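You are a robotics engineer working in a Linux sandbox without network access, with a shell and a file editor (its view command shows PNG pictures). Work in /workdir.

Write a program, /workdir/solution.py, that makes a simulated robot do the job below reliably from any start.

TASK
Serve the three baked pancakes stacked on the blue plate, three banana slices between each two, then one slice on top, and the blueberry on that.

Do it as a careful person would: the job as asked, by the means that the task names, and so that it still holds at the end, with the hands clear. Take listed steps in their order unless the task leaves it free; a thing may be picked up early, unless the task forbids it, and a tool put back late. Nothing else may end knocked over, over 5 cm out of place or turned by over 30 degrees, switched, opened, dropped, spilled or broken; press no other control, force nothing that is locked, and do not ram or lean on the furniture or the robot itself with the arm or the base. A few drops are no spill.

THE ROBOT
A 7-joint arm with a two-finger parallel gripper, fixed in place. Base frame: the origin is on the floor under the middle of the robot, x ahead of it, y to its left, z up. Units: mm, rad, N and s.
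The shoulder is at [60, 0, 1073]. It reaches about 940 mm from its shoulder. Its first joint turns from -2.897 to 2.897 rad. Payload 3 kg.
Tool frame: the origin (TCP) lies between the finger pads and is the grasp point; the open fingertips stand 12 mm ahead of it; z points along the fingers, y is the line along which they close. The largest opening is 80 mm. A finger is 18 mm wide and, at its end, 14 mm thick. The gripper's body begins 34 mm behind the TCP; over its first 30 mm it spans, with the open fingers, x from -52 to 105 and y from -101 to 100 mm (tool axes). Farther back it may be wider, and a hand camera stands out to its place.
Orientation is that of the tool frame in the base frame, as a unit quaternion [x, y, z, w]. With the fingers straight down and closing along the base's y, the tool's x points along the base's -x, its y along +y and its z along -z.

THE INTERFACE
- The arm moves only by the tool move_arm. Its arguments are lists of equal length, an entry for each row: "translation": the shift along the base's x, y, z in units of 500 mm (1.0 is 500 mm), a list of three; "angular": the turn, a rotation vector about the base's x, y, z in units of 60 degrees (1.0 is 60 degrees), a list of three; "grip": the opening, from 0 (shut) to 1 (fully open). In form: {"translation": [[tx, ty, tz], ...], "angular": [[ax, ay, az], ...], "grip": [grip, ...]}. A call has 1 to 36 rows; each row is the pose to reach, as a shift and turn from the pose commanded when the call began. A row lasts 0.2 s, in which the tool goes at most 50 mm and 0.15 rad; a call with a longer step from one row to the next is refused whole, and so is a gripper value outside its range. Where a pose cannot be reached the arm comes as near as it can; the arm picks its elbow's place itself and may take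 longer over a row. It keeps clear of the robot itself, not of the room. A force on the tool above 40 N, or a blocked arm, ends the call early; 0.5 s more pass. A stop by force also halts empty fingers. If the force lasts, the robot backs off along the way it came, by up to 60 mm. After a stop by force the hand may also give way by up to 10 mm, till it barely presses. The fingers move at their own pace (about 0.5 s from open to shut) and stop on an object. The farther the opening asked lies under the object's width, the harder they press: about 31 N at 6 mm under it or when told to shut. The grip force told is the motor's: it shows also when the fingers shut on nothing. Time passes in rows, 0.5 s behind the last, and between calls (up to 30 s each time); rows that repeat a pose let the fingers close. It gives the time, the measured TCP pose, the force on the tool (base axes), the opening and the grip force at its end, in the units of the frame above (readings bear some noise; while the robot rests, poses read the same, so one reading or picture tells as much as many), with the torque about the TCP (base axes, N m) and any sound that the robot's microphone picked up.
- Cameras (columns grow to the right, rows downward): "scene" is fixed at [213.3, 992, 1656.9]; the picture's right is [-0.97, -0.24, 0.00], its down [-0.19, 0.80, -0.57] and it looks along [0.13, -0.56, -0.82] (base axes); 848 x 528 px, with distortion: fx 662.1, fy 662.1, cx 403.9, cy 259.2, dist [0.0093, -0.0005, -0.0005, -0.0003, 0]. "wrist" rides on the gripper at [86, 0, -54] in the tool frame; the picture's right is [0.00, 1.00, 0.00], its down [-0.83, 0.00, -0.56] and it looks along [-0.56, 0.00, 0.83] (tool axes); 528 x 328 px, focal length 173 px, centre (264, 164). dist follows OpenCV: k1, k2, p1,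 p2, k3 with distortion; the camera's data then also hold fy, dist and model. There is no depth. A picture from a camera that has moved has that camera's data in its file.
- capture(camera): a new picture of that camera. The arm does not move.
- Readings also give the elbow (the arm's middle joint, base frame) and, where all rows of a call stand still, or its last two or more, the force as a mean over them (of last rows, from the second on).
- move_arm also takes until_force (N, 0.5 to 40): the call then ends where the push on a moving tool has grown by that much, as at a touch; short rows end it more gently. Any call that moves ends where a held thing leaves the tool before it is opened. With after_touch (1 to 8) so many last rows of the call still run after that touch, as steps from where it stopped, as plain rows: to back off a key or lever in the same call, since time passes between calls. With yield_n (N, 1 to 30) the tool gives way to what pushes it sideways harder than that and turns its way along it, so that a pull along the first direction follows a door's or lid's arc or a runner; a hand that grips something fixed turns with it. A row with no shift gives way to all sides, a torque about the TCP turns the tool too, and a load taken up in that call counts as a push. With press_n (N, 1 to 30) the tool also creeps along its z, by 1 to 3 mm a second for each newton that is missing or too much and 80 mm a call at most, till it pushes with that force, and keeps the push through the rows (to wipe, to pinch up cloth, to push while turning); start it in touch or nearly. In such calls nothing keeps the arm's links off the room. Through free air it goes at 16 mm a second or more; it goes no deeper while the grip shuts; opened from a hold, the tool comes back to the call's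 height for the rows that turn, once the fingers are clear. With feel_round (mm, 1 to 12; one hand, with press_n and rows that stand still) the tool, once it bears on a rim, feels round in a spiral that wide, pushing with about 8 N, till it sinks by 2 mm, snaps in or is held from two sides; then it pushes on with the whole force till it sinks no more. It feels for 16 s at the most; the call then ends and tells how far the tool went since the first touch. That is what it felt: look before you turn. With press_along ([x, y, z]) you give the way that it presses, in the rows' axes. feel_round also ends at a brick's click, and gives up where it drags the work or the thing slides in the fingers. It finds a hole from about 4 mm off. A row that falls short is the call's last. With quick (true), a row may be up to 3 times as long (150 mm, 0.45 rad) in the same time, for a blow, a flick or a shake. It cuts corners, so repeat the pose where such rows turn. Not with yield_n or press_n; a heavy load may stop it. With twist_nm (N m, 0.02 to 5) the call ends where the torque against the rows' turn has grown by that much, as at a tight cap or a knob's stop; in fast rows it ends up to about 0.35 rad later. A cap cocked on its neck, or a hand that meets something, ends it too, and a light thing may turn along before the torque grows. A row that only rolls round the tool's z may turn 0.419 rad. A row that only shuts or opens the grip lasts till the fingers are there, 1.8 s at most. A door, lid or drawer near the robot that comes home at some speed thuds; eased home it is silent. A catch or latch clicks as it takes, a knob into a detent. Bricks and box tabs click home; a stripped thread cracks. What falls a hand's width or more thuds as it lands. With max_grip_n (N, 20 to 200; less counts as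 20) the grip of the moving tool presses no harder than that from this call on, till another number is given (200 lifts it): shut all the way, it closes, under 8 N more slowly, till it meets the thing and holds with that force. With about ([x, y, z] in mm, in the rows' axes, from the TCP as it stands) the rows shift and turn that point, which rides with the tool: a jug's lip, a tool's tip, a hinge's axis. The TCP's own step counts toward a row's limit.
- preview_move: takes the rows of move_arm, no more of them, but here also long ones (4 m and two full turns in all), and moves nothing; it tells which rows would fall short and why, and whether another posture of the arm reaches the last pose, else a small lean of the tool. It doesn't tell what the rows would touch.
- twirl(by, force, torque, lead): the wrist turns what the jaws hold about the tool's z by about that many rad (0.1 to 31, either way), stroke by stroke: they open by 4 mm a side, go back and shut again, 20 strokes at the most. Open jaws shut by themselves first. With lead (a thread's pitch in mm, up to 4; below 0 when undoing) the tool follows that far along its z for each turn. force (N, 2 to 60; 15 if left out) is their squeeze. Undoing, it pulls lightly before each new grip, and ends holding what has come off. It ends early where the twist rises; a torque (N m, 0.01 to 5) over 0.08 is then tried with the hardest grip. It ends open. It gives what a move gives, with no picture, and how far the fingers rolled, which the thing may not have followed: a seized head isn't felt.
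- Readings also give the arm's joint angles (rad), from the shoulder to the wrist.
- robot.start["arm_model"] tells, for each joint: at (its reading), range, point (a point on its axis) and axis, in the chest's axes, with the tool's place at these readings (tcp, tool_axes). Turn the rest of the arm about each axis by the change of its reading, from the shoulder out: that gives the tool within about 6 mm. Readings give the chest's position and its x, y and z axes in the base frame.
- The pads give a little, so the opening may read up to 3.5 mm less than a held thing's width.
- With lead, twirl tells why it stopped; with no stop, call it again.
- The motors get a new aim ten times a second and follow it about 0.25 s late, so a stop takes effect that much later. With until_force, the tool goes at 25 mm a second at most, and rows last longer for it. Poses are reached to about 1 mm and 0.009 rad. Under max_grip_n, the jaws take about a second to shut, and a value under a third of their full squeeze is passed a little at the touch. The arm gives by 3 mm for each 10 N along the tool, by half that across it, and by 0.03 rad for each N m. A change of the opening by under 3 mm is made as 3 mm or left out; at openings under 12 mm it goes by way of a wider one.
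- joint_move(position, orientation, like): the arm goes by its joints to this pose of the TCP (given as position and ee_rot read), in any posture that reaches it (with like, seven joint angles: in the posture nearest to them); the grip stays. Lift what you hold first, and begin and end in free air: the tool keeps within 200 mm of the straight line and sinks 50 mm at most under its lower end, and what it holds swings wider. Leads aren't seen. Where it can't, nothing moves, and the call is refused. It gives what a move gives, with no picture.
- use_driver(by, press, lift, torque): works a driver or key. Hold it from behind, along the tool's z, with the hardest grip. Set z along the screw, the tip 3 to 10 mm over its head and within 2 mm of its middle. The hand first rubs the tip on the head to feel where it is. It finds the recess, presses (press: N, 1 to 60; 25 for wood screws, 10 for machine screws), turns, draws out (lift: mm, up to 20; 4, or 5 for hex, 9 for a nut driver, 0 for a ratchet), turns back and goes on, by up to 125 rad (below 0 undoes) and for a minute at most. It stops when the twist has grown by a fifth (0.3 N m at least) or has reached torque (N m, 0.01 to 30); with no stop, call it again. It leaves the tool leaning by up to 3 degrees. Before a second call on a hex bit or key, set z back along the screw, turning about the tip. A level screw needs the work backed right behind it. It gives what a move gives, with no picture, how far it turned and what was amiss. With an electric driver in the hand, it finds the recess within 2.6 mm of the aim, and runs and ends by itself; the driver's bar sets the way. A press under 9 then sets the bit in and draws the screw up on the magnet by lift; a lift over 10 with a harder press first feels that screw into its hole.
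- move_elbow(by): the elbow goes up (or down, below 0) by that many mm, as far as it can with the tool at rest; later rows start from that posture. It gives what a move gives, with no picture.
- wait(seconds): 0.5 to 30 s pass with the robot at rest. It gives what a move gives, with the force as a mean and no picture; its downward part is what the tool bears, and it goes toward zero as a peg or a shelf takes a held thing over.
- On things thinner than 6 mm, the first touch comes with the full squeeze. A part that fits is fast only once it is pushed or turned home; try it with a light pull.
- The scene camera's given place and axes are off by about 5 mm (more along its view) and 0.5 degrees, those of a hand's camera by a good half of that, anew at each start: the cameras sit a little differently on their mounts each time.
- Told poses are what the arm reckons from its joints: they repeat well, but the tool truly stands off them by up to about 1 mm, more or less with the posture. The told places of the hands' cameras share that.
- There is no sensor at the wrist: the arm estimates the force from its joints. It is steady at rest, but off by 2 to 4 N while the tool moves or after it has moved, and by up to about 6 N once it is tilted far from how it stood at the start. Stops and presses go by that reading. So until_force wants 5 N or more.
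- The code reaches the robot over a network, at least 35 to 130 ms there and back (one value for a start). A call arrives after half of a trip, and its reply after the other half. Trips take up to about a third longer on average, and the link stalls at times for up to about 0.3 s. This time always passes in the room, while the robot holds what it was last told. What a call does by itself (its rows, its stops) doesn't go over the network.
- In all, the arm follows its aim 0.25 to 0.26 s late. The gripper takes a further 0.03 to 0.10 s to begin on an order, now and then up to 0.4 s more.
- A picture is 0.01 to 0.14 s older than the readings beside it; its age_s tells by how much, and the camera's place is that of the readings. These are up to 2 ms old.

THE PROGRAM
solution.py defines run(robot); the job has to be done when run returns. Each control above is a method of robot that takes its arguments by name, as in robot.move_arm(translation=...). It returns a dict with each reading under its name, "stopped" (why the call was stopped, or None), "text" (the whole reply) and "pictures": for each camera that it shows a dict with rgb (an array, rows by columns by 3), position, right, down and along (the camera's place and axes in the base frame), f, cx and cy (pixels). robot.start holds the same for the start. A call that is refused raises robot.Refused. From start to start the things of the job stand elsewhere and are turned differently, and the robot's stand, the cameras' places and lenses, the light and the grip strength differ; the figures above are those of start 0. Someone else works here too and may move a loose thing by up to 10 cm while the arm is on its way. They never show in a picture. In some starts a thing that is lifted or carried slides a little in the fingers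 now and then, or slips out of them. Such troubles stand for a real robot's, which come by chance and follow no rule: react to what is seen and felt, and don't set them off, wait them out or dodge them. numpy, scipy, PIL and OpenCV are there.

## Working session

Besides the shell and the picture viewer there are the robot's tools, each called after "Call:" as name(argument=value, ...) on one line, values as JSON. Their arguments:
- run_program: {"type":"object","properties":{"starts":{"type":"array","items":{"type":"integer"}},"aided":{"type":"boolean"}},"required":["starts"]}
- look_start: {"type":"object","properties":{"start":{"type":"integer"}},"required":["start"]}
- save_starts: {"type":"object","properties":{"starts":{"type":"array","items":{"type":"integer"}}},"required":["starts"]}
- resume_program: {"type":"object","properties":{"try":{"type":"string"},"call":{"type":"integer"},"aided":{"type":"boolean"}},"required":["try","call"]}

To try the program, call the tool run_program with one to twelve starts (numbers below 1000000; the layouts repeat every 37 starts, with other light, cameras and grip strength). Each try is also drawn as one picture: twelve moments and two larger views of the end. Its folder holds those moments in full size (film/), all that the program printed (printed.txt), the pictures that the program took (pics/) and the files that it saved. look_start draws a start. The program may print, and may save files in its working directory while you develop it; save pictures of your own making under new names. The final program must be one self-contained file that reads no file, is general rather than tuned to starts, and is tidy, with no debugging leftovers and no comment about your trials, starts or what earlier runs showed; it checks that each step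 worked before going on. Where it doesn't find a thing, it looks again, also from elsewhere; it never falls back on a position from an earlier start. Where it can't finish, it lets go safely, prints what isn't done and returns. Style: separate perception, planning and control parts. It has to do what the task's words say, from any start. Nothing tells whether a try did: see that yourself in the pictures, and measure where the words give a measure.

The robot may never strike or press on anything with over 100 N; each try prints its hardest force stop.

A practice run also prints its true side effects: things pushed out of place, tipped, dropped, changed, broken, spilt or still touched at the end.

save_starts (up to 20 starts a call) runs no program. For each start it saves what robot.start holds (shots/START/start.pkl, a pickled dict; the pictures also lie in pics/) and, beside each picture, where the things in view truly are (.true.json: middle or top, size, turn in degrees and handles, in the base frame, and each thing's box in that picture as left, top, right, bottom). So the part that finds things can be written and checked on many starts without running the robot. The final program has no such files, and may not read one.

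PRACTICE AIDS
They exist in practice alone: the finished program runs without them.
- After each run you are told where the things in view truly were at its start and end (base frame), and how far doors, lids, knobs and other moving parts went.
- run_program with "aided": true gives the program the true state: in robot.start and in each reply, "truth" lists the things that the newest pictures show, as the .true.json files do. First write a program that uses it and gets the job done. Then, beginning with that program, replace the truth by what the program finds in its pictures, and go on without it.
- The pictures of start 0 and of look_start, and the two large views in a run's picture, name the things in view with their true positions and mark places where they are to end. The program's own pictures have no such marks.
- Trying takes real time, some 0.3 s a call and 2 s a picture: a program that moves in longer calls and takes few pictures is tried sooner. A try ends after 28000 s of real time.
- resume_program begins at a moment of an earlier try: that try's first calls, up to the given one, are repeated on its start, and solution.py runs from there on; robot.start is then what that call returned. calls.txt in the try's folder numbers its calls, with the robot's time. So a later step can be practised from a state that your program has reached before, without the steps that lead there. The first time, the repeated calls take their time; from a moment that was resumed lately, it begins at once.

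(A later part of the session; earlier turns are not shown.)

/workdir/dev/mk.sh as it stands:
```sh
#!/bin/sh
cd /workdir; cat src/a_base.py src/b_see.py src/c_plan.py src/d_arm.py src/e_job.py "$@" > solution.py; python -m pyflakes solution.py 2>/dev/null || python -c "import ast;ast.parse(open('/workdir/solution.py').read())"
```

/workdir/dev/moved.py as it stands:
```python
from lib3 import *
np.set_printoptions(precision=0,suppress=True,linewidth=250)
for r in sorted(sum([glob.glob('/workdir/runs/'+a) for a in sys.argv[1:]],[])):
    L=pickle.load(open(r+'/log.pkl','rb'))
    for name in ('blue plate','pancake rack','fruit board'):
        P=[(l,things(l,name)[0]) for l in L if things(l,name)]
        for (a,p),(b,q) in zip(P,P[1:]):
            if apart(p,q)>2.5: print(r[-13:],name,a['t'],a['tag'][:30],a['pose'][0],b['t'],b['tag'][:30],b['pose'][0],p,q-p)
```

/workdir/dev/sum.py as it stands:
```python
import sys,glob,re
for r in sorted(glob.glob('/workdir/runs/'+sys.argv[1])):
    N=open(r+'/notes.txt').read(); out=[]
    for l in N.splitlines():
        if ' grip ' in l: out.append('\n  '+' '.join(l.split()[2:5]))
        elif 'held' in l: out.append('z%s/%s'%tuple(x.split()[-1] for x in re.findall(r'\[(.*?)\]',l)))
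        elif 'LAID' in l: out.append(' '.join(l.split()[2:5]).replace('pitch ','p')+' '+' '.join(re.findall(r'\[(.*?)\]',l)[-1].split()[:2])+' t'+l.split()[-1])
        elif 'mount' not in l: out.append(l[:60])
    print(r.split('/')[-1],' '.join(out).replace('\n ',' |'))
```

Call:
run_program(starts=[14800,14838,14876,14914,14952,14990,15028,15066,15104,15142,15180,15218], aided=true)

```text
start 14800: the program ran to its end; ended at 358 s after 277 calls; force stops 0; side effects: none; picture: runs/049_start14800/film.png
truly, at the start (base frame, mm): baked pancake middle [188.0, 703.0, 821.0], turned -43.0 degrees; baked pancake middle [268.0, 629.0, 821.0], turned 27.0 degrees; baked pancake middle [358.0, 715.0, 821.0], turned 97.0 degrees; banana slice middle [630.0, 414.0, 779.0], turned -71.0 degrees; banana slice middle [651.0, 351.0, 779.0], turned -40.0 degrees; banana slice middle [673.0, 289.0, 779.0], turned -9.0 degrees; banana slice middle [696.0, 436.0, 779.0], turned 22.0 degrees; banana slice middle [718.0, 374.0, 779.0], turned 53.0 degrees; banana slice middle [739.0, 311.0, 779.0], turned 84.0 degrees; banana slice middle [793.0, 364.0, 779.0], turned 115.0 degrees; blueberry middle [771.0, 429.0, 778.0], turned -71.0 degrees; blue plate middle [491.0, 567.0, 770.0], turned -28.0 degrees; fruit board middle [718.0, 374.0, 766.0], turned -71.0 degrees
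truly, at the end (base frame, mm): baked pancake middle [491.0, 564.0, 826.0], turned -109.0 degrees; baked pancake middle [491.0, 566.0, 799.0], turned -33.0 degrees; baked pancake middle [489.0, 568.0, 772.0], turned 84.0 degrees; banana slice middle [492.0, 598.0, 813.0], turned 20.0 degrees; banana slice middle [491.0, 600.0, 786.0], turned 41.0 degrees; banana slice middle [492.0, 564.0, 840.0], turned 126.0 degrees; blueberry middle [492.0, 564.0, 854.0], turned -80.0 degrees; blue plate middle [491.0, 567.0, 770.0], turned -28.0 degrees; pancake rack middle [278.0, 720.0, 787.0], turned -43.0 degrees; fruit board middle [718.0, 374.0, 766.0], turned -71.0 degrees
Done: three pancakes, three slices between each two, and a slice and the berry on top.

start 14838: the program ran to its end; ended at 369 s after 279 calls; force stops 0; side effects: none; picture: runs/049_start14838/film.png
truly, at the start (base frame, mm): baked pancake middle [332.0, 745.0, 821.0], turned -29.0 degrees; baked pancake middle [426.0, 692.0, 821.0], turned 41.0 degrees; baked pancake middle [494.0, 796.0, 821.0], turned 111.0 degrees; banana slice middle [619.0, 241.0, 779.0], turned -26.0 degrees; banana slice middle [678.0, 213.0, 779.0], turned 5.0 degrees; banana slice middle [737.0, 184.0, 779.0], turned 36.0 degrees; banana slice middle [649.0, 304.0, 779.0], turned 67.0 degrees; banana slice middle [709.0, 276.0, 779.0], turned 98.0 degrees; banana slice middle [768.0, 247.0, 779.0], turned 129.0 degrees; banana slice middle [768.0, 322.0, 779.0], turned 160.0 degrees; blueberry middle [707.0, 352.0, 778.0], turned -26.0 degrees; blue plate middle [515.0, 493.0, 770.0], turned -34.0 degrees; pancake rack middle [415.0, 782.0, 787.0], turned -29.0 degrees
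truly, at the end (base frame, mm): baked pancake middle [523.0, 491.0, 826.0], turned -103.0 degrees; baked pancake middle [521.0, 492.0, 799.0], turned -16.0 degrees; baked pancake middle [518.0, 491.0, 772.0], turned 147.0 degrees; banana slice middle [522.0, 522.0, 786.0], turned -1.0 degrees; banana slice middle [530.0, 522.0, 813.0], turned 34.0 degrees; banana slice middle [523.0, 491.0, 840.0], turned 68.0 degrees; blueberry middle [524.0, 492.0, 854.0], turned -10.0 degrees; blue plate middle [515.0, 493.0, 770.0], turned -34.0 degrees; pancake rack middle [415.0, 782.0, 787.0], turned -29.0 degrees; fruit board middle [709.0, 276.0, 766.0], turned -26.0 degrees
Done: three pancakes, three slices between each two, and a slice and the berry on top.

start 14876: the program ran to its end; ended at 363 s after 278 calls; force stops 0; side effects: none; picture: runs/049_start14876/film.png
truly, at the start (base frame, mm): baked pancake middle [100.0, 699.0, 821.0], turned -43.0 degrees; baked pancake middle [179.0, 625.0, 821.0], turned 27.0 degrees; baked pancake middle [269.0, 711.0, 821.0], turned 97.0 degrees; banana slice middle [460.0, 353.0, 779.0], turned -40.0 degrees; banana slice middle [511.0, 310.0, 779.0], turned -9.0 degrees; banana slice middle [561.0, 268.0, 779.0], turned 22.0 degrees; banana slice middle [506.0, 407.0, 779.0], turned 53.0 degrees; banana slice middle [556.0, 364.0, 779.0], turned 84.0 degrees; banana slice middle [606.0, 321.0, 779.0], turned 115.0 degrees; banana slice middle [625.0, 394.0, 779.0], turned 146.0 degrees; blueberry middle [573.0, 438.0, 778.0], turned -40.0 degrees; blue plate middle [387.0, 576.0, 770.0], turned -52.0 degrees; pancake rack middle [189.0, 716.0, 787.0], turned -43.0 degrees
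truly, at the end (base frame, mm): baked pancake middle [382.0, 577.0, 826.0], turned -111.0 degrees; baked pancake middle [385.0, 577.0, 799.0], turned 2.0 degrees; baked pancake middle [386.0, 576.0, 772.0], turned 124.0 degrees; banana slice middle [415.0, 566.0, 813.0], turned 103.0 degrees; banana slice middle [382.0, 578.0, 840.0], turned 174.0 degrees; banana slice middle [418.0, 582.0, 786.0], turned 68.0 degrees; blueberry middle [383.0, 578.0, 854.0], turned -20.0 degrees; blue plate middle [387.0, 576.0, 770.0], turned -52.0 degrees; pancake rack middle [189.0, 716.0, 787.0], turned -43.0 degrees; fruit board middle [556.0, 364.0, 766.0], turned -40.0 degrees
Done: three pancakes, three slices between each two, and a slice and the berry on top.

start 14914: the program ran to its end; ended at 356 s after 277 calls; force stops 0; side effects: none; picture: runs/049_start14914/film.png
truly, at the start (base frame, mm): baked pancake middle [118.0, 555.0, 821.0], turned -64.0 degrees; baked pancake middle [165.0, 457.0, 821.0], turned 6.0 degrees; baked pancake middle [280.0, 504.0, 821.0], turned 76.0 degrees; banana slice middle [600.0, 247.0, 779.0], turned -47.0 degrees; banana slice middle [645.0, 199.0, 779.0], turned -16.0 degrees; banana slice middle [690.0, 151.0, 779.0], turned 15.0 degrees; banana slice middle [652.0, 295.0, 779.0], turned 46.0 degrees; banana slice middle [697.0, 247.0, 779.0], turned 77.0 degrees; banana slice middle [742.0, 198.0, 779.0], turned 108.0 degrees; banana slice middle [769.0, 269.0, 779.0], turned 139.0 degrees; blueberry middle [723.0, 319.0, 778.0], turned -47.0 degrees; blue plate middle [456.0, 355.0, 770.0], turned -129.0 degrees
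truly, at the end (base frame, mm): baked pancake middle [454.0, 358.0, 799.0], turned -156.0 degrees; baked pancake middle [455.0, 359.0, 826.0], turned -70.0 degrees; baked pancake middle [456.0, 357.0, 772.0], turned 97.0 degrees; banana slice middle [467.0, 388.0, 813.0], turned 45.0 degrees; banana slice middle [478.0, 382.0, 786.0], turned -58.0 degrees; banana slice middle [455.0, 360.0, 840.0], turned 134.0 degrees; blueberry middle [455.0, 362.0, 854.0], turned -29.0 degrees; blue plate middle [456.0, 355.0, 770.0], turned -129.0 degrees; pancake rack middle [208.0, 538.0, 787.0], turned -64.0 degrees; fruit board middle [697.0, 247.0, 766.0], turned -47.0 degrees
Done: three pancakes, three slices between each two, and a slice and the berry on top.

start 14952: the program ran to its end; ended at 378 s after 277 calls; force stops 0; side effects: none; picture: runs/049_start14952/film.png
truly, at the start (base frame, mm): baked pancake middle [155.0, 781.0, 821.0], turned -46.0 degrees; baked pancake middle [230.0, 704.0, 821.0], turned 24.0 degrees; baked pancake middle [325.0, 784.0, 821.0], turned 94.0 degrees; banana slice middle [510.0, 335.0, 779.0], turned -55.0 degrees; banana slice middle [548.0, 281.0, 779.0], turned -24.0 degrees; banana slice middle [586.0, 227.0, 779.0], turned 7.0 degrees; banana slice middle [568.0, 375.0, 779.0], turned 38.0 degrees; banana slice middle [606.0, 321.0, 779.0], turned 69.0 degrees; banana slice middle [644.0, 267.0, 779.0], turned 100.0 degrees; banana slice middle [680.0, 334.0, 779.0], turned 131.0 degrees; blueberry middle [641.0, 389.0, 778.0], turned -55.0 degrees; blue plate middle [434.0, 563.0, 770.0], turned -48.0 degrees; fruit board middle [606.0, 321.0, 766.0], turned -55.0 degrees
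truly, at the end (base frame, mm): baked pancake middle [434.0, 558.0, 826.0], turned -112.0 degrees; baked pancake middle [435.0, 559.0, 799.0], turned -45.0 degrees; baked pancake middle [434.0, 562.0, 772.0], turned 106.0 degrees; banana slice middle [440.0, 593.0, 786.0], turned 56.0 degrees; banana slice middle [466.0, 546.0, 813.0], turned 120.0 degrees; banana slice middle [435.0, 557.0, 840.0], turned 145.0 degrees; banana slice middle [435.0, 590.0, 813.0], turned 160.0 degrees; blueberry middle [435.0, 557.0, 854.0], turned -33.0 degrees; blue plate middle [434.0, 563.0, 770.0], turned -48.0 degrees; pancake rack middle [246.0, 794.0, 787.0], turned -46.0 degrees; fruit board middle [606.0, 321.0, 766.0], turned -55.0 degrees
Done: three pancakes, three slices between each two, and a slice and the berry on top.

start 14990: the program ran to its end; ended at 391 s after 287 calls; force stops 0; side effects: none; picture: runs/049_start14990/film.png
truly, at the start (base frame, mm): baked pancake middle [69.0, 670.0, 821.0], turned -31.0 degrees; baked pancake middle [161.0, 614.0, 821.0], turned 39.0 degrees; baked pancake middle [232.0, 716.0, 821.0], turned 109.0 degrees; banana slice middle [558.0, 414.0, 779.0], turned -64.0 degrees; banana slice middle [587.0, 354.0, 779.0], turned -33.0 degrees; banana slice middle [616.0, 295.0, 779.0], turned -2.0 degrees; banana slice middle [621.0, 444.0, 779.0], turned 29.0 degrees; banana slice middle [650.0, 385.0, 779.0], turned 60.0 degrees; banana slice middle [679.0, 326.0, 779.0], turned 91.0 degrees; banana slice middle [725.0, 386.0, 779.0], turned 122.0 degrees; blueberry middle [695.0, 447.0, 778.0], turned -64.0 degrees; blue plate middle [329.0, 527.0, 770.0], turned -145.0 degrees; fruit board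 middle [650.0, 385.0, 766.0], turned -64.0 degrees
truly, at the end (base frame, mm): baked pancake middle [327.0, 529.0, 826.0], turned -115.0 degrees; baked pancake middle [327.0, 530.0, 799.0], turned 7.0 degrees; baked pancake middle [329.0, 530.0, 772.0], turned 108.0 degrees; banana slice middle [360.0, 531.0, 786.0], turned -43.0 degrees; banana slice middle [334.0, 561.0, 813.0], turned 34.0 degrees; banana slice middle [327.0, 528.0, 840.0], turned 156.0 degrees; blueberry middle [327.0, 528.0, 854.0], turned -36.0 degrees; blue plate middle [329.0, 527.0, 770.0], turned -145.0 degrees; pancake rack middle [153.0, 705.0, 787.0], turned -31.0 degrees; fruit board middle [650.0, 385.0, 766.0], turned -64.0 degrees
Done: three pancakes, three slices between each two, and a slice and the berry on top.

start 15028: the program ran to its end; ended at 373 s after 275 calls; force stops 0; side effects: none; picture: runs/049_start15028/film.png
truly, at the start (base frame, mm): baked pancake middle [-1.0, 663.0, 821.0], turned -31.0 degrees; baked pancake middle [92.0, 607.0, 821.0], turned 39.0 degrees; baked pancake middle [163.0, 709.0, 821.0], turned 109.0 degrees; banana slice middle [382.0, 321.0, 779.0], turned -46.0 degrees; banana slice middle [427.0, 273.0, 779.0], turned -15.0 degrees; banana slice middle [473.0, 225.0, 779.0], turned 16.0 degrees; banana slice middle [432.0, 369.0, 779.0], turned 47.0 degrees; banana slice middle [478.0, 321.0, 779.0], turned 78.0 degrees; banana slice middle [523.0, 274.0, 779.0], turned 109.0 degrees; banana slice middle [550.0, 344.0, 779.0], turned 140.0 degrees; blueberry middle [503.0, 394.0, 778.0], turned -46.0 degrees; blue plate middle [335.0, 580.0, 770.0], turned -53.0 degrees; pancake rack middle [84.0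, 698.0, 787.0], turned -31.0 degrees
truly, at the end (base frame, mm): baked pancake middle [334.0, 582.0, 826.0], turned -99.0 degrees; baked pancake middle [336.0, 582.0, 799.0], turned -33.0 degrees; baked pancake middle [335.0, 581.0, 772.0], turned 129.0 degrees; banana slice middle [335.0, 582.0, 840.0], turned 142.0 degrees; blueberry middle [335.0, 583.0, 854.0], turned -24.0 degrees; blue plate middle [335.0, 580.0, 770.0], turned -53.0 degrees; pancake rack middle [84.0, 698.0, 787.0], turned -31.0 degrees; fruit board middle [478.0, 321.0, 766.0], turned -46.0 degrees
Done: three pancakes, three slices between each two, and a slice and the berry on top.

start 15066: the program ran to its end; ended at 381 s after 275 calls; force stops 0; side effects: none; picture: runs/049_start15066/film.png
truly, at the start (base frame, mm): baked pancake middle [166.0, 749.0, 821.0], turned -37.0 degrees; baked pancake middle [252.0, 684.0, 821.0], turned 33.0 degrees; baked pancake middle [334.0, 778.0, 821.0], turned 103.0 degrees; banana slice middle [583.0, 409.0, 779.0], turned -58.0 degrees; banana slice middle [618.0, 353.0, 779.0], turned -27.0 degrees; banana slice middle [653.0, 297.0, 779.0], turned 4.0 degrees; banana slice middle [642.0, 446.0, 779.0], turned 35.0 degrees; banana slice middle [677.0, 390.0, 779.0], turned 66.0 degrees; banana slice middle [712.0, 334.0, 779.0], turned 97.0 degrees; banana slice middle [752.0, 398.0, 779.0], turned 128.0 degrees; blueberry middle [716.0, 456.0, 778.0], turned -58.0 degrees; blue plate middle [421.0, 538.0, 770.0], turned -54.0 degrees; pancake rack middle [254.0, 776.0, 787.0], turned -37.0 degrees
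truly, at the end (base frame, mm): baked pancake middle [420.0, 540.0, 826.0], turned -114.0 degrees; baked pancake middle [421.0, 538.0, 799.0], turned -26.0 degrees; baked pancake middle [420.0, 538.0, 772.0], turned 119.0 degrees; banana slice middle [450.0, 525.0, 786.0], turned -43.0 degrees; banana slice middle [448.0, 521.0, 813.0], turned 86.0 degrees; banana slice middle [420.0, 541.0, 840.0], turned 140.0 degrees; blueberry middle [420.0, 543.0, 854.0], turned -38.0 degrees; blue plate middle [421.0, 538.0, 770.0], turned -54.0 degrees; pancake rack middle [254.0, 776.0, 787.0], turned -37.0 degrees; fruit board middle [677.0, 390.0, 766.0], turned -58.0 degrees
Done: three pancakes, three slices between each two, and a slice and the berry on top.

start 15104: the program ran to its end; ended at 350 s after 275 calls; force stops 0; side effects: none; picture: runs/049_start15104/film.png
truly, at the start (base frame, mm): baked pancake middle [189.0, 687.0, 821.0], turned -50.0 degrees; baked pancake middle [258.0, 605.0, 821.0], turned 20.0 degrees; baked pancake middle [358.0, 679.0, 821.0], turned 90.0 degrees; banana slice middle [638.0, 440.0, 779.0], turned -60.0 degrees; banana slice middle [671.0, 383.0, 779.0], turned -29.0 degrees; banana slice middle [704.0, 326.0, 779.0], turned 2.0 degrees; banana slice middle [698.0, 476.0, 779.0], turned 33.0 degrees; banana slice middle [731.0, 419.0, 779.0], turned 64.0 degrees; banana slice middle [765.0, 362.0, 779.0], turned 95.0 degrees; banana slice middle [807.0, 425.0, 779.0], turned 126.0 degrees; blueberry middle [772.0, 483.0, 778.0], turned -60.0 degrees; blue plate middle [488.0, 566.0, 770.0], turned -50.0 degrees; fruit board middle [731.0, 419.0, 766.0], turned -60.0 degrees; pancake rack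 middle [280.0, 694.0, 787.0], turned -50.0 degrees
truly, at the end (base frame, mm): baked pancake middle [482.0, 562.0, 826.0], turned -116.0 degrees; baked pancake middle [484.0, 563.0, 799.0], turned -14.0 degrees; baked pancake middle [487.0, 564.0, 772.0], turned 84.0 degrees; banana slice middle [519.0, 560.0, 786.0], turned -47.0 degrees; banana slice middle [486.0, 594.0, 813.0], turned 30.0 degrees; banana slice middle [478.0, 593.0, 786.0], turned 52.0 degrees; banana slice middle [513.0, 547.0, 813.0], turned 83.0 degrees; banana slice middle [481.0, 561.0, 840.0], turned 135.0 degrees; blueberry middle [482.0, 559.0, 854.0], turned -72.0 degrees; blue plate middle [488.0, 566.0, 770.0], turned -50.0 degrees; pancake rack middle [280.0, 694.0, 787.0], turned -50.0 degrees; fruit board middle [731.0, 419.0, 766.0], turned -60.0 degrees
Done: three pancakes, three slices between each two, and a slice and the berry on top.

start 15142: the program ran to its end; ended at 361 s after 277 calls; force stops 0; side effects: none; picture: runs/049_start15142/film.png
truly, at the start (base frame, mm): baked pancake middle [219.0, 835.0, 821.0], turned -50.0 degrees; baked pancake middle [288.0, 752.0, 821.0], turned 20.0 degrees; baked pancake middle [388.0, 826.0, 821.0], turned 90.0 degrees; banana slice middle [500.0, 428.0, 779.0], turned -65.0 degrees; banana slice middle [528.0, 368.0, 779.0], turned -34.0 degrees; banana slice middle [555.0, 308.0, 779.0], turned -3.0 degrees; banana slice middle [564.0, 457.0, 779.0], turned 28.0 degrees; banana slice middle [592.0, 397.0, 779.0], turned 59.0 degrees; banana slice middle [619.0, 337.0, 779.0], turned 90.0 degrees; banana slice middle [667.0, 395.0, 779.0], turned 121.0 degrees; blueberry middle [639.0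, 457.0, 778.0], turned -65.0 degrees; blue plate middle [406.0, 582.0, 770.0], turned -47.0 degrees
truly, at the end (base frame, mm): baked pancake middle [401.0, 575.0, 826.0], turned -125.0 degrees; baked pancake middle [405.0, 576.0, 799.0], turned -34.0 degrees; baked pancake middle [407.0, 579.0, 772.0], turned 141.0 degrees; banana slice middle [438.0, 568.0, 786.0], turned -53.0 degrees; banana slice middle [407.0, 608.0, 813.0], turned 130.0 degrees; banana slice middle [405.0, 611.0, 786.0], turned 46.0 degrees; banana slice middle [433.0, 560.0, 813.0], turned 78.0 degrees; banana slice middle [401.0, 575.0, 840.0], turned 116.0 degrees; blueberry middle [402.0, 576.0, 854.0], turned -44.0 degrees; blue plate middle [406.0, 582.0, 770.0], turned -47.0 degrees; pancake rack middle [310.0, 841.0, 787.0], turned -50.0 degrees; fruit board middle [592.0, 397.0, 766.0], turned -65.0 degrees
Done: three pancakes, three slices between each two, and a slice and the berry on top.

start 15180: the program ran to its end; ended at 374 s after 278 calls; force stops 0; side effects: none; picture: runs/049_start15180/film.png
truly, at the start (base frame, mm): baked pancake middle [61.0, 829.0, 821.0], turned -38.0 degrees; baked pancake middle [146.0, 763.0, 821.0], turned 32.0 degrees; baked pancake middle [228.0, 857.0, 821.0], turned 102.0 degrees; banana slice middle [511.0, 493.0, 779.0], turned -72.0 degrees; banana slice middle [532.0, 430.0, 779.0], turned -41.0 degrees; banana slice middle [552.0, 367.0, 779.0], turned -10.0 degrees; banana slice middle [578.0, 514.0, 779.0], turned 21.0 degrees; banana slice middle [598.0, 452.0, 779.0], turned 52.0 degrees; banana slice middle [619.0, 389.0, 779.0], turned 83.0 degrees; banana slice middle [673.0, 441.0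, 779.0], turned 114.0 degrees; blueberry middle [652.0, 506.0, 778.0], turned -72.0 degrees; blue plate middle [416.0, 710.0, 770.0], turned -24.0 degrees
truly, at the end (base frame, mm): baked pancake middle [411.0, 710.0, 826.0], turned -100.0 degrees; baked pancake middle [412.0, 709.0, 799.0], turned -17.0 degrees; baked pancake middle [416.0, 708.0, 772.0], turned 108.0 degrees; banana slice middle [449.0, 706.0, 786.0], turned -13.0 degrees; banana slice middle [445.0, 706.0, 813.0], turned 73.0 degrees; banana slice middle [411.0, 711.0, 840.0], turned 112.0 degrees; blueberry middle [410.0, 712.0, 854.0], turned -49.0 degrees; blue plate middle [416.0, 710.0, 770.0], turned -24.0 degrees; pancake rack middle [149.0, 855.0, 787.0], turned -38.0 degrees; fruit board middle [598.0, 452.0, 766.0], turned -72.0 degrees
Done: three pancakes, three slices between each two, and a slice and the berry on top.

start 15218: the program ran to its end; ended at 373 s after 278 calls; force stops 0; side effects: none; picture: runs/049_start15218/film.png
truly, at the start (base frame, mm): baked pancake middle [308.0, 698.0, 821.0], turned -34.0 degrees; baked pancake middle [398.0, 638.0, 821.0], turned 36.0 degrees; baked pancake middle [473.0, 737.0, 821.0], turned 106.0 degrees; banana slice middle [605.0, 196.0, 779.0], turned -20.0 degrees; banana slice middle [667.0, 173.0, 779.0], turned 11.0 degrees; banana slice middle [729.0, 150.0, 779.0], turned 42.0 degrees; banana slice middle [629.0, 262.0, 779.0], turned 73.0 degrees; banana slice middle [691.0, 239.0, 779.0], turned 104.0 degrees; banana slice middle [753.0, 216.0, 779.0], turned 135.0 degrees; banana slice middle [746.0, 291.0, 779.0], turned 166.0 degrees; blueberry middle [682.0, 315.0, 778.0], turned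 -20.0 degrees; blue plate middle [479.0, 440.0, 770.0], turned -49.0 degrees
truly, at the end (base frame, mm): baked pancake middle [478.0, 433.0, 826.0], turned -116.0 degrees; baked pancake middle [478.0, 435.0, 799.0], turned -23.0 degrees; baked pancake middle [477.0, 436.0, 772.0], turned 162.0 degrees; banana slice middle [486.0, 466.0, 786.0], turned 8.0 degrees; banana slice middle [493.0, 463.0, 813.0], turned 41.0 degrees; banana slice middle [478.0, 432.0, 840.0], turned 76.0 degrees; banana slice middle [500.0, 413.0, 786.0], turned 92.0 degrees; banana slice middle [498.0, 408.0, 813.0], turned -174.0 degrees; blueberry middle [478.0, 432.0, 854.0], turned -1.0 degrees; blue plate middle [479.0, 440.0, 770.0], turned -49.0 degrees; pancake rack middle [394.0, 729.0, 787.0], turned -34.0 degrees; fruit board middle [691.0, 239.0, 766.0], turned -20.0 degrees
Done: three pancakes, three slices between each two, and a slice and the berry on top.
```

```bash
cd /workdir && python dev/sum.py '049*' && python dev/moved.py 2>&1 | tail -8
```

```text
049_start14800  | p41 D81 a34/0 z30.6/31.9 D80 p47 2.3 0.9 t0  | p21 D-41 a34/3 z29.9/31. D-81 p37 2.4 -1.1 t0  | p21 D-41 a34/3 z31.3/32. D-81 p33 1.3 -2.4 t0
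049_start14838  | p21 D26 a35/18 z30.6/31.1 D80 p46 -2.8 -1.3 t0  | p21 D-40 a38/9 z32.4/34.1 D-80 p36 1.8 2.3 t0  | p21 D-40 a36/9 z31.1/32.2 D-89 p33 1.8 -0. t0
049_start14876  | p37 D61 a34/-3 z30./31.2 D100 p47 0.7 0.3 t0  | p21 D-46 a34/6 z28.9/30. D-51 p37 -1.3 0.6 t0  | p21 D-41 a34/0 z29.7/28.6 D-81 p33 -2.6 -1.4 t0
049_start14914  | p41 D56 a34/0 z29./30.7 D100 p48 1.6 0.1 t0  | p21 D-61 a34/0 z29.5/28.7 D-110 p35 -1.2 -2. t0  | p21 D-51 a34/0 z28.5/29.9 D-91 p33 -0.4 0.2 t0
049_start14952  | p41 D56 a34/0 z31.2/31.8 D80 p47 0.9 1. t0  | p21 D-41 a34/0 z28.3/30.3 D-91 p37 1.1 -1.8 t0  | p21 D-41 a34/0 z29.7/29.4 D-80 p33 -1.6 -1.8 t0
049_start14990  | p21 D81 a35/12 z30.7/33.2 D90 p47 1.2 -3.7 t0  | p21 D-46 a34/9 z31.4/31.8 D-61 p37 -1. 1.2 t0  | p21 D-46 a34/3 z32.2/31.5 D-101 p33 0.5 -0.1 t0
049_start15028  | p41 D76 a34/0 z29.2/31. D110 p47 0.3 0.2 t0  | p21 D-46 a34/9 z28.6/29.7 D-91 p37 0.6 0.2 t0  | p21 D-46 a34/6 z29.4/30.2 D-82 p33 -1.8 -1.4 t0
049_start15066  | p35 D61 a34/3 z29.1/29.3 D90 p47 1. 0.8 t0  | p21 D-41 a34/9 z29.4/30. D-80 p36 0.7 -0.4 t0  | p21 D-41 a34/6 z29.5/29.1 D-91 p33 -1.6 -0.2 t0
049_start15104  | p35 D76 a34/-3 z28.7/30.2 D80 p47 0.1 1.1 t0  | p21 D-46 a34/6 z29./29.5 D-59 p37 -3.4 -0.8 t0  | p21 D-41 a34/0 z29.7/29.2 D-80 p33 -1.7 -1. t0
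049_start15142  | p41 D41 a36/-3 z34.5/35. D100 p46 -0.7 1.7 t0  | p21 D-41 a34/0 z29./27.8 D-81 p37 -2. -2.9 t0  | p21 D-36 a34/0 z30.2/28.1 D-90 p33 -3.7 -2.9 t0
049_start15180  | p41 D41 a34/3 z31.2/31.6 D60 p46 -1. 1.6 t0  | p21 D-41 a34/3 z29.5/28.8 D-71 p37 -4.8 -0.1 t0  | p21 D-35 a34/0 z30.5/28.4 D-70 p33 -2.3 -0.4 t0
049_start15218  | p21 D36 a33/15 z32.1/31.4 D110 p45 -0.1 3.4 t0  | p21 D-45 a36/9 z32.4/33.2 D-89 p35 1.8 0.3 t0  | p21 D-40 a34/9 z31.4/31.8 D-99 p33 1.6 -0.8 t0
```

View /workdir/runs/049_start14838/film.png

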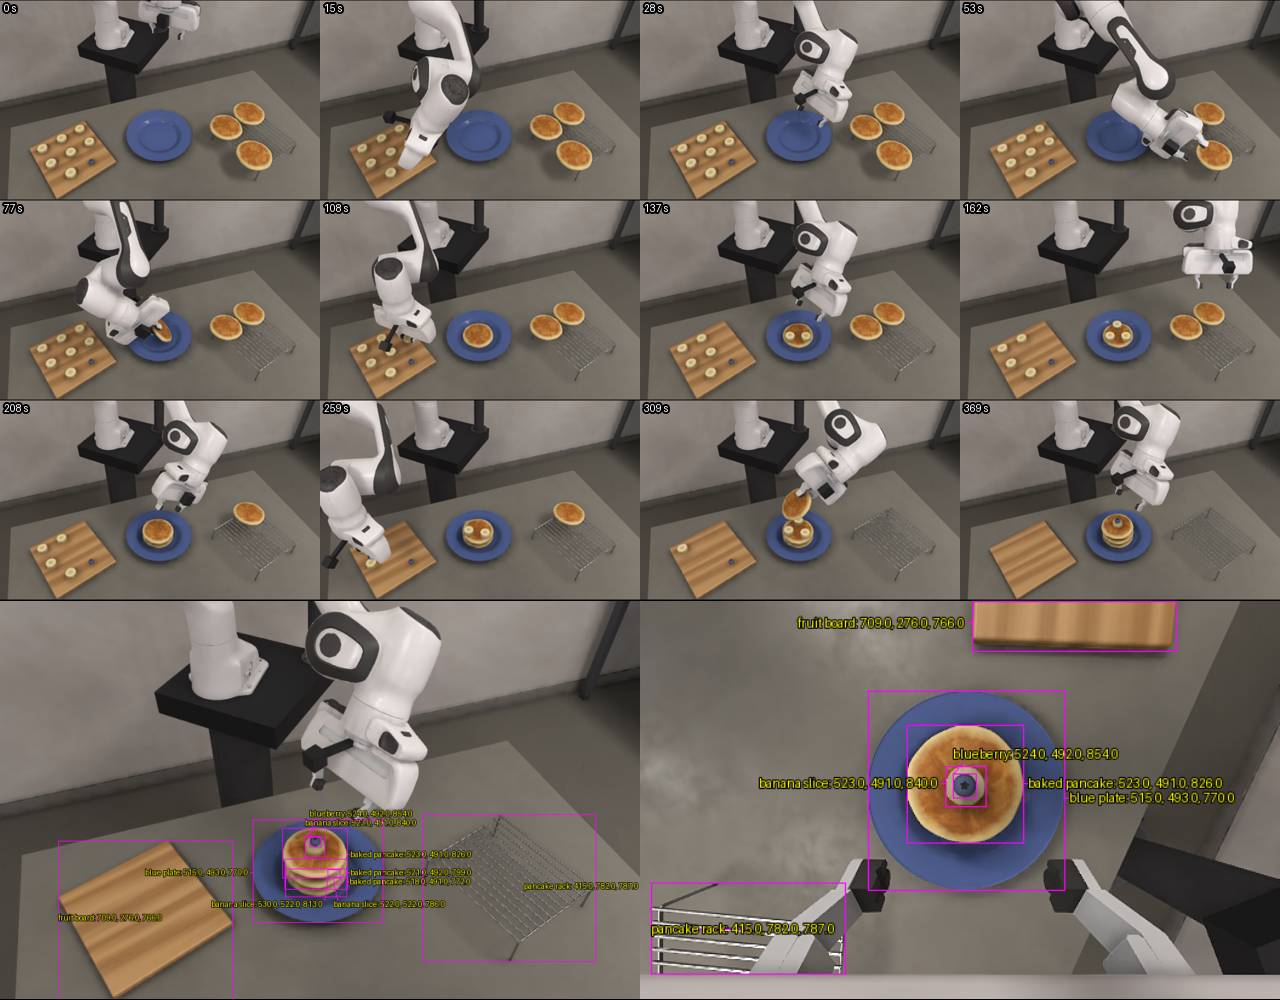

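```bash
cd /workdir && sh dev/mk.sh && python - <<'E'
import ast,re,collections
s=open('solution.py').read(); t=ast.parse(s)
names=collections.Counter(re.findall(r'[A-Za-z_][A-Za-z_0-9]*',s))
defs=set()
for n in ast.walk(t):
    if isinstance(n,(ast.FunctionDef,ast.ClassDef)): defs.add(n.name)
    if isinstance(n,ast.Name) and isinstance(n.ctx,ast.Store): defs.add(n.id)
    if isinstance(n,ast.Attribute) and isinstance(n.ctx,ast.Store): defs.add(n.attr)
    if isinstance(n,ast.arg): defs.add(n.arg)
print('once:',[d for d in defs if names[d]==1])
L=s.splitlines(); print(len(L),'lines; >120:',sum(len(l)>120 for l in L),'>130:',sum(len(l)>130 for l in L), max(map(len,L)))
for n in ast.walk(t):
    if isinstance(n,ast.FunctionDef) and n.end_lineno-n.lineno>30: print(n.name,n.end_lineno-n.lineno)
print([n.name for n in ast.walk(t) if isinstance(n,ast.FunctionDef) and not ast.get_docstring(n) and n.end_lineno-n.lineno>5])
E
python - <<'E'
import glob,numpy as np
W=[]
for f in glob.glob('/workdir/runs/04[6-9]*/closes.txt'):
    W+=[tuple(map(float,x.split('/'))) for x in open(f).read().split()]
W=np.array(W)
for lo,hi in((10,14.4),(14.5,20),(25,35)):
    m=(W[:,0]>=lo)&(W[:,0]<=hi); print(lo,hi,m.sum(),W[m].min(0),W[m].max(0))
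E
awk 'length>120{print FILENAME":"FNR": "length}' src/*.py | tr '\n' ' '
```

```text
once: []
1621 lines; >120: 36 >130: 2 131
laying 45
move_fruit 41
['run', '__init__', 'project', 'best_spin', '__init__', '__init__', 'lay_pancake', 'push_pancake', 'serve_slice']
10 14.4 142 [11.  0.] [13.6  1.2]
14.5 20 48 [15.6  1.7] [17.  25.8]
25 35 332 [28.5  0. ] [31.1  3.3]
src/b_see.py:14: 128 src/b_see.py:21: 127 src/b_see.py:61: 126 src/b_see.py:108: 126 src/b_see.py:173: 121 src/b_see.py:205: 130 src/b_see.py:216: 128 src/b_see.py:218: 124 src/b_see.py:277: 121 src/b_see.py:288: 125 src/b_see.py:299: 125 src/b_see.py:358: 121 src/c_plan.py:91: 127 src/c_plan.py:110: 121 src/c_plan.py:198: 129 src/c_plan.py:201: 131 src/c_plan.py:232: 121 src/c_plan.py:269: 126 src/c_plan.py:302: 123 src/c_plan.py:304: 127 src/c_plan.py:314: 125 src/c_plan.py:332: 126 src/c_plan.py:345: 123 src/c_plan.py:403: 123 src/c_plan.py:416: 129 src/c_plan.py:439: 121 src/c_plan.py:465: 122 src/c_plan.py:489: 129 src/c_plan.py:490: 124 src/e_job.py:21: 122 src/e_job.py:91: 131 src/e_job.py:176: 123 src/e_job.py:206: 122 src/e_job.py:224: 130 src/e_job.py:235: 128 src/e_job.py:367: 122 
```

```bash
cd /workdir && python - <<'E'
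import glob,numpy as np,collections
W=[]
for f in sorted(glob.glob('/workdir/runs/04[6-9]*/closes.txt')):
    w=[tuple(map(float,x.split('/'))) for x in open(f).read().split()]
    W+=w
    if any(a<12.4 or (a<14.4 and b>0.5) for a,b in w): print(f,w)
W=np.array(W); m=(W[:,0]>14.4)&(W[:,0]<20); print(sorted(map(tuple,W[m]),key=lambda t:t[1]))
m=W[:,0]<14.4; print(np.unique(W[m,0],return_counts=True))
m=W[:,0]>20; print(np.unique(W[m,0],return_counts=True))
E
cat runs/049_start14800/calls.txt | sed -n 38,48p | cut -c1-260
```

```text
/workdir/runs/046_start3737/closes.txt [(12.8, 0.7), (30.1, 1.2), (30.4, 1.1), (30.6, 0.5), (13.3, 0.0), (30.8, 1.0), (30.1, 0.5), (30.6, 0.6), (13.3, 0.8), (30.6, 0.5), (16.8, 4.0)]
/workdir/runs/046_start3776/closes.txt [(12.8, 0.3), (30.4, 2.0), (30.0, 1.0), (30.1, 0.3), (13.3, 0.1), (30.8, 1.3), (30.1, 0.8), (30.1, 1.0), (13.2, 0.8), (30.3, 1.1), (16.9, 5.0)]
/workdir/runs/046_start3814/closes.txt [(13.3, 0.2), (30.8, 0.5), (30.0, 1.3), (30.0, 1.0), (13.3, 0.8), (30.8, 1.4), (30.0, 0.9), (30.4, 0.8), (13.3, 0.3), (28.5, 1.5), (16.7, 5.9)]
/workdir/runs/046_start3852/closes.txt [(12.6, 0.7), (30.0, 0.9), (30.2, 1.0), (30.0, 0.5), (13.2, 0.6), (30.5, 0.3), (30.8, 0.5), (30.2, 2.2), (12.9, 0.8), (30.2, 0.7), (16.5, 5.5)]
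/workdir/runs/046_start3890/closes.txt [(12.6, 0.5), (30.2, 0.8), (30.3, 0.3), (30.0, 1.2), (12.7, 1.1), (30.2, 0.8), (30.0, 0.3), (30.2, 0.9), (13.3, 0.3), (29.9, 1.1), (16.5, 1.8)]
/workdir/runs/046_start3966/closes.txt [(12.6, 0.6), (29.9, 1.2), (30.2, 0.6), (29.9, 1.1), (13.0, 0.6), (30.2, 0.8), (30.2, 0.8), (30.1, 0.8), (12.8, 0.5), (30.1, 0.6), (16.5, 4.1)]
/workdir/runs/046_start4004/closes.txt [(12.8, 0.4), (30.1, 0.2), (29.8, 1.1), (29.8, 1.1), (13.1, 0.0), (30.7, 1.6), (30.1, 0.9), (30.1, 0.4), (12.8, 1.0), (30.7, 0.5), (16.6, 2.7)]
/workdir/runs/046_start4042/closes.txt [(12.8, 0.6), (30.2, 1.2), (30.4, 0.6), (30.4, 0.7), (13.0, 0.6), (29.9, 1.2), (29.9, 0.5), (30.1, 0.5), (13.1, 0.8), (30.6, 0.4), (16.7, 3.6)]
/workdir/runs/046_start4080/closes.txt [(12.7, 0.1), (30.0, 0.8), (30.2, 0.6), (30.2, 0.9), (12.7, 0.5), (30.5, 1.4), (30.7, 1.4), (29.9, 1.1), (12.7, 0.9), (30.2, 0.3), (16.6, 5.6)]
/workdir/runs/046_start4118/closes.txt [(12.6, 0.6), (30.5, 0.2), (30.0, 1.1), (29.7, 0.8), (13.4, 0.4), (30.8, 1.7), (30.2, 0.9), (30.5, 1.5), (12.6, 0.3), (30.2, 0.6), (16.8, 6.7)]
/workdir/runs/046_start4156/closes.txt [(12.8, 0.8), (30.7, 0.8), (30.2, 1.0), (30.0, 0.5), (12.8, 0.4), (30.0, 1.1), (30.2, 0.4), (31.1, 1.0), (12.6, 0.1), (30.0, 0.7), (16.8, 2.8)]
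/workdir/runs/047_start7438/closes.txt [(12.9, 0.9), (30.4, 0.7), (30.4, 1.0), (30.7, 0.8), (12.9, 0.4), (30.4, 0.9), (30.7, 2.0), (30.4, 0.5), (13.2, 0.1), (30.0, 1.2), (16.5, 4.6)]
/workdir/runs/047_start7487/closes.txt [(13.0, 0.3), (30.1, 0.8), (30.6, 1.1), (30.6, 0.9), (13.2, 0.6), (30.8, 1.5), (30.4, 0.2), (30.6, 1.0), (13.0, 0.5), (30.4, 0.8), (16.5, 3.5)]
/workdir/runs/047_start7563/closes.txt [(12.8, 0.8), (30.2, 0.6), (30.2, 0.7), (30.4, 0.2), (12.8, 1.2), (30.0, 0.9), (30.2, 0.2), (30.4, 1.3), (12.8, 0.5), (30.0, 0.3), (16.8, 3.1)]
/workdir/runs/047_start7601/closes.txt [(12.6, 1.1), (30.0, 1.0), (30.2, 1.1), (30.2, 1.1), (12.6, 0.5), (29.7, 0.2), (29.7, 1.0), (30.2, 2.4), (12.6, 0.5), (30.2, 0.6), (16.5, 6.2)]
/workdir/runs/047_start7639/closes.txt [(12.8, 0.6), (29.9, 0.8), (30.1, 0.7), (30.9, 1.1), (13.4, 0.0), (31.1, 1.7), (30.3, 0.5), (29.8, 0.3), (13.4, 0.4), (30.8, 0.1), (16.5, 4.7)]
/workdir/runs/047_start7753/closes.txt [(13.0, 0.9), (30.4, 0.9), (30.8, 0.9), (31.0, 1.4), (13.1, 0.7), (30.2, 0.7), (31.0, 2.1), (30.8, 0.9), (12.8, 0.6), (30.7, 0.6), (16.6, 6.7)]
/workdir/runs/047_start7791/closes.txt [(13.0, 0.7), (30.7, 0.6), (30.4, 0.8), (30.4, 0.9), (13.4, 0.6), (30.1, 1.4), (30.5, 1.2), (30.4, 0.9), (13.0, 0.9), (30.1, 0.9), (16.7, 3.8)]
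/workdir/runs/047_start7867/closes.txt [(13.4, 0.4), (30.4, 0.5), (30.0, 0.8), (30.2, 1.0), (12.6, 0.3), (30.1, 1.7), (30.2, 0.3), (30.0, 0.8), (12.9, 0.9), (30.2, 0.6), (16.7, 2.6)]
/workdir/runs/048_start11161/closes.txt [(12.8, 0.1), (29.9, 0.6), (30.1, 1.5), (30.1, 0.6), (12.8, 0.7), (30.1, 0.7), (30.2, 2.0), (29.9, 1.7), (12.8, 0.6), (30.2, 0.6), (16.7, 3.1)]
/workdir/runs/048_start11199/closes.txt [(12.7, 1.0), (30.2, 1.0), (30.7, 1.4), (30.3, 0.6), (13.3, 0.5), (30.6, 0.2), (30.0, 1.1), (30.3, 0.7), (12.6, 1.0), (30.8, 1.3), (17.0, 4.3)]
/workdir/runs/048_start11237/closes.txt [(12.6, 0.8), (30.2, 1.0), (30.2, 1.6), (30.7, 1.9), (12.6, 0.3), (29.8, 0.6), (29.8, 1.6), (30.2, 0.7), (12.6, 0.4), (29.8, 1.1), (16.4, 5.5)]
/workdir/runs/048_start11248/closes.txt [(13.1, 0.4), (30.2, 0.7), (30.4, 0.4), (30.1, 1.3), (13.1, 0.8), (30.2, 0.8), (31.0, 1.7), (30.2, 1.2), (13.3, 0.5), (30.6, 1.1), (16.6, 3.3)]
/workdir/runs/048_start11332/closes.txt [(12.7, 1.0), (30.0, 0.5), (30.0, 1.5), (30.5, 1.8), (12.7, 0.4), (30.5, 0.8), (30.0, 1.1), (30.0, 0.5), (12.7, 0.3), (30.2, 1.3), (17.0, 3.6)]
/workdir/runs/048_start11360/closes.txt [(13.5, 0.2), (30.2, 0.2), (30.2, 1.2), (30.1, 0.2), (13.1, 0.8), (30.4, 0.5), (30.2, 1.7), (30.2, 1.0), (12.8, 0.9), (30.1, 1.0), (16.6, 4.9)]
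/workdir/runs/048_start11405/closes.txt [(12.7, 0.8), (29.9, 0.9), (30.6, 0.6), (30.6, 0.8), (13.5, 0.1), (30.4, 0.8), (29.9, 0.4), (30.2, 0.6), (13.3, 0.7), (30.2, 0.3), (16.6, 4.7)]
/workdir/runs/048_start11452/closes.txt [(13.1, 0.3), (30.9, 0.7), (30.2, 0.8), (30.4, 0.8), (13.3, 0.2), (30.3, 0.2), (30.6, 0.6), (30.6, 0.6), (12.9, 0.9), (30.8, 1.1), (17.0, 3.5)]
/workdir/runs/048_start11484/closes.txt [(12.9, 0.8), (30.5, 1.4), (30.5, 0.5), (30.6, 0.3), (13.3, 0.6), (30.4, 1.1), (30.4, 0.4), (30.2, 0.9), (13.0, 0.9), (30.2, 0.5), (17.0, 3.0)]
/workdir/runs/048_start7639/closes.txt [(12.8, 0.5), (30.8, 0.6), (29.9, 0.7), (30.4, 1.4), (12.8, 0.6), (30.3, 0.9), (30.3, 0.6), (30.3, 0.5), (12.8, 0.7), (29.9, 0.9), (16.5, 5.0)]
/workdir/runs/049_start14800/closes.txt [(12.5, 0.6), (29.6, 1.0), (30.0, 0.6), (30.4, 1.1), (12.9, 1.0), (30.0, 0.8), (30.4, 0.8), (30.4, 0.6), (11.0, 1.1), (30.0, 0.7), (16.3, 3.4)]
/workdir/runs/049_start14838/closes.txt [(12.8, 0.3), (30.1, 1.3), (30.4, 0.7), (30.7, 1.0), (12.8, 1.1), (30.1, 0.8), (30.7, 3.0), (30.1, 1.3), (13.1, 0.6), (30.4, 0.5), (16.6, 2.9)]
/workdir/runs/049_start14914/closes.txt [(12.7, 0.4), (29.7, 0.7), (30.2, 1.4), (30.2, 0.9), (13.5, 0.6), (30.5, 0.3), (30.0, 0.4), (30.0, 0.4), (12.7, 0.6), (30.0, 0.7), (16.7, 5.1)]
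/workdir/runs/049_start14952/closes.txt [(12.5, 0.9), (31.0, 1.5), (30.1, 0.9), (30.1, 0.9), (12.8, 0.8), (30.1, 0.6), (31.0, 1.8), (30.4, 0.5), (12.8, 0.6), (30.1, 0.8), (16.6, 4.4)]
/workdir/runs/049_start15066/closes.txt [(12.8, 0.7), (30.6, 0.4), (29.9, 1.0), (30.1, 1.4), (13.1, 0.5), (30.8, 0.8), (29.9, 0.9), (29.9, 0.9), (13.0, 0.3), (30.2, 0.9), (16.4, 3.8)]
/workdir/runs/049_start15142/closes.txt [(12.6, 0.6), (30.0, 0.6), (30.8, 0.6), (29.7, 1.0), (13.4, 0.4), (30.0, 0.5), (30.0, 0.7), (30.5, 1.0), (12.9, 0.5), (30.5, 1.3), (16.5, 4.9)]
/workdir/runs/049_start15180/closes.txt [(12.7, 0.8), (30.7, 0.4), (30.4, 1.0), (29.9, 1.1), (12.5, 0.7), (30.7, 0.7), (30.2, 1.0), (30.4, 1.8), (13.0, 0.7), (30.2, 0.0), (15.6, 25.8)]
/workdir/runs/049_start15218/closes.txt [(13.6, 0.6), (29.9, 0.3), (29.9, 0.9), (30.4, 0.3), (13.6, 0.0), (29.9, 0.5), (30.1, 0.8), (29.9, 0.8), (13.6, 0.6), (30.1, 0.6), (16.8, 4.5)]
[(np.float64(16.7), np.float64(1.7)), (np.float64(16.5), np.float64(1.8)), (np.float64(16.7), np.float64(2.6)), (np.float64(16.6), np.float64(2.7)), (np.float64(16.8), np.float64(2.8)), (np.float64(16.6), np.float64(2.9)), (np.float64(17.0), np.float64(3.0)), (np.float64(16.8), np.float64(3.1)), (np.float64(16.7), np.float64(3.1)), (np.float64(16.6), np.float64(3.3)), (np.float64(16.6), np.float64(3.3)), (np.float64(16.3), np.float64(3.4)), (np.float64(16.5), np.float64(3.5)), (np.float64(17.0), np.float64(3.5)), (np.float64(16.8), np.float64(3.5)), (np.float64(16.7), np.float64(3.6)), (np.float64(17.0), np.float64(3.6)), (np.float64(16.7), np.float64(3.8)), (np.float64(16.4), np.float64(3.8)), (np.float64(16.4), np.float64(3.8)), (np.float64(16.8), np.float64(4.0)), (np.float64(16.5), np.float64(4.1)), (np.float64(17.0), np.float64(4.3)), (np.float64(16.2), np.float64(4.4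)), (np.float64(16.6), np.float64(4.4)), (np.float64(16.8), np.float64(4.5)), (np.float64(16.5), np.float64(4.6)), (np.float64(16.5), np.float64(4.7)), (np.float64(16.6), np.float64(4.7)), (np.float64(16.5), np.float64(4.9)), (np.float64(16.6), np.float64(4.9)), (np.float64(16.5), np.float64(4.9)), (np.float64(16.9), np.float64(5.0)), (np.float64(16.5), np.float64(5.0)), (np.float64(16.7), np.float64(5.1)), (np.float64(17.0), np.float64(5.3)), (np.float64(16.8), np.float64(5.4)), (np.float64(16.5), np.float64(5.5)), (np.float64(16.4), np.float64(5.5)), (np.float64(16.6), np.float64(5.6)), (np.float64(16.7), np.float64(5.9)), (np.float64(16.5), np.float64(6.2)), (np.float64(16.6), np.float64(6.2)), (np.float64(16.4), np.float64(6.4)), (np.float64(16.8), np.float64(6.7)), (np.float64(16.6), np.float64(6.7)), (np.float64(15.7), np.float64(10.6)), (np.float64(15.6), np.float64(25.8))]
(array([11. , 12.5, 12.6, 12.7, 12.8, 12.9, 13. , 13.1, 13.2, 13.3, 13.4,
       13.5, 13.6]), array([ 1,  5, 17, 13, 26, 12, 11,  9,  9, 17, 10,  6,  6]))
(array([28.5, 29.6, 29.7, 29.8, 29.9, 30. , 30.1, 30.2, 30.3, 30.4, 30.5,
       30.6, 30.7, 30.8, 30.9, 31. , 31.1]), array([ 1,  1,  5, 12, 27, 44, 36, 61, 19, 42, 17, 23, 17, 16,  4,  5,  2]))
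38 48.2 s move_elbow
39 48.3 s capture
40 49.7 s move_arm
41 49.8 s capture
42 51.8 s move_arm
43 51.9 s capture
44 55.1 s move_arm
45 55.2 s capture
46 56.7 s move_arm
47 61.9 s move_arm
48 62.0 s capture
```

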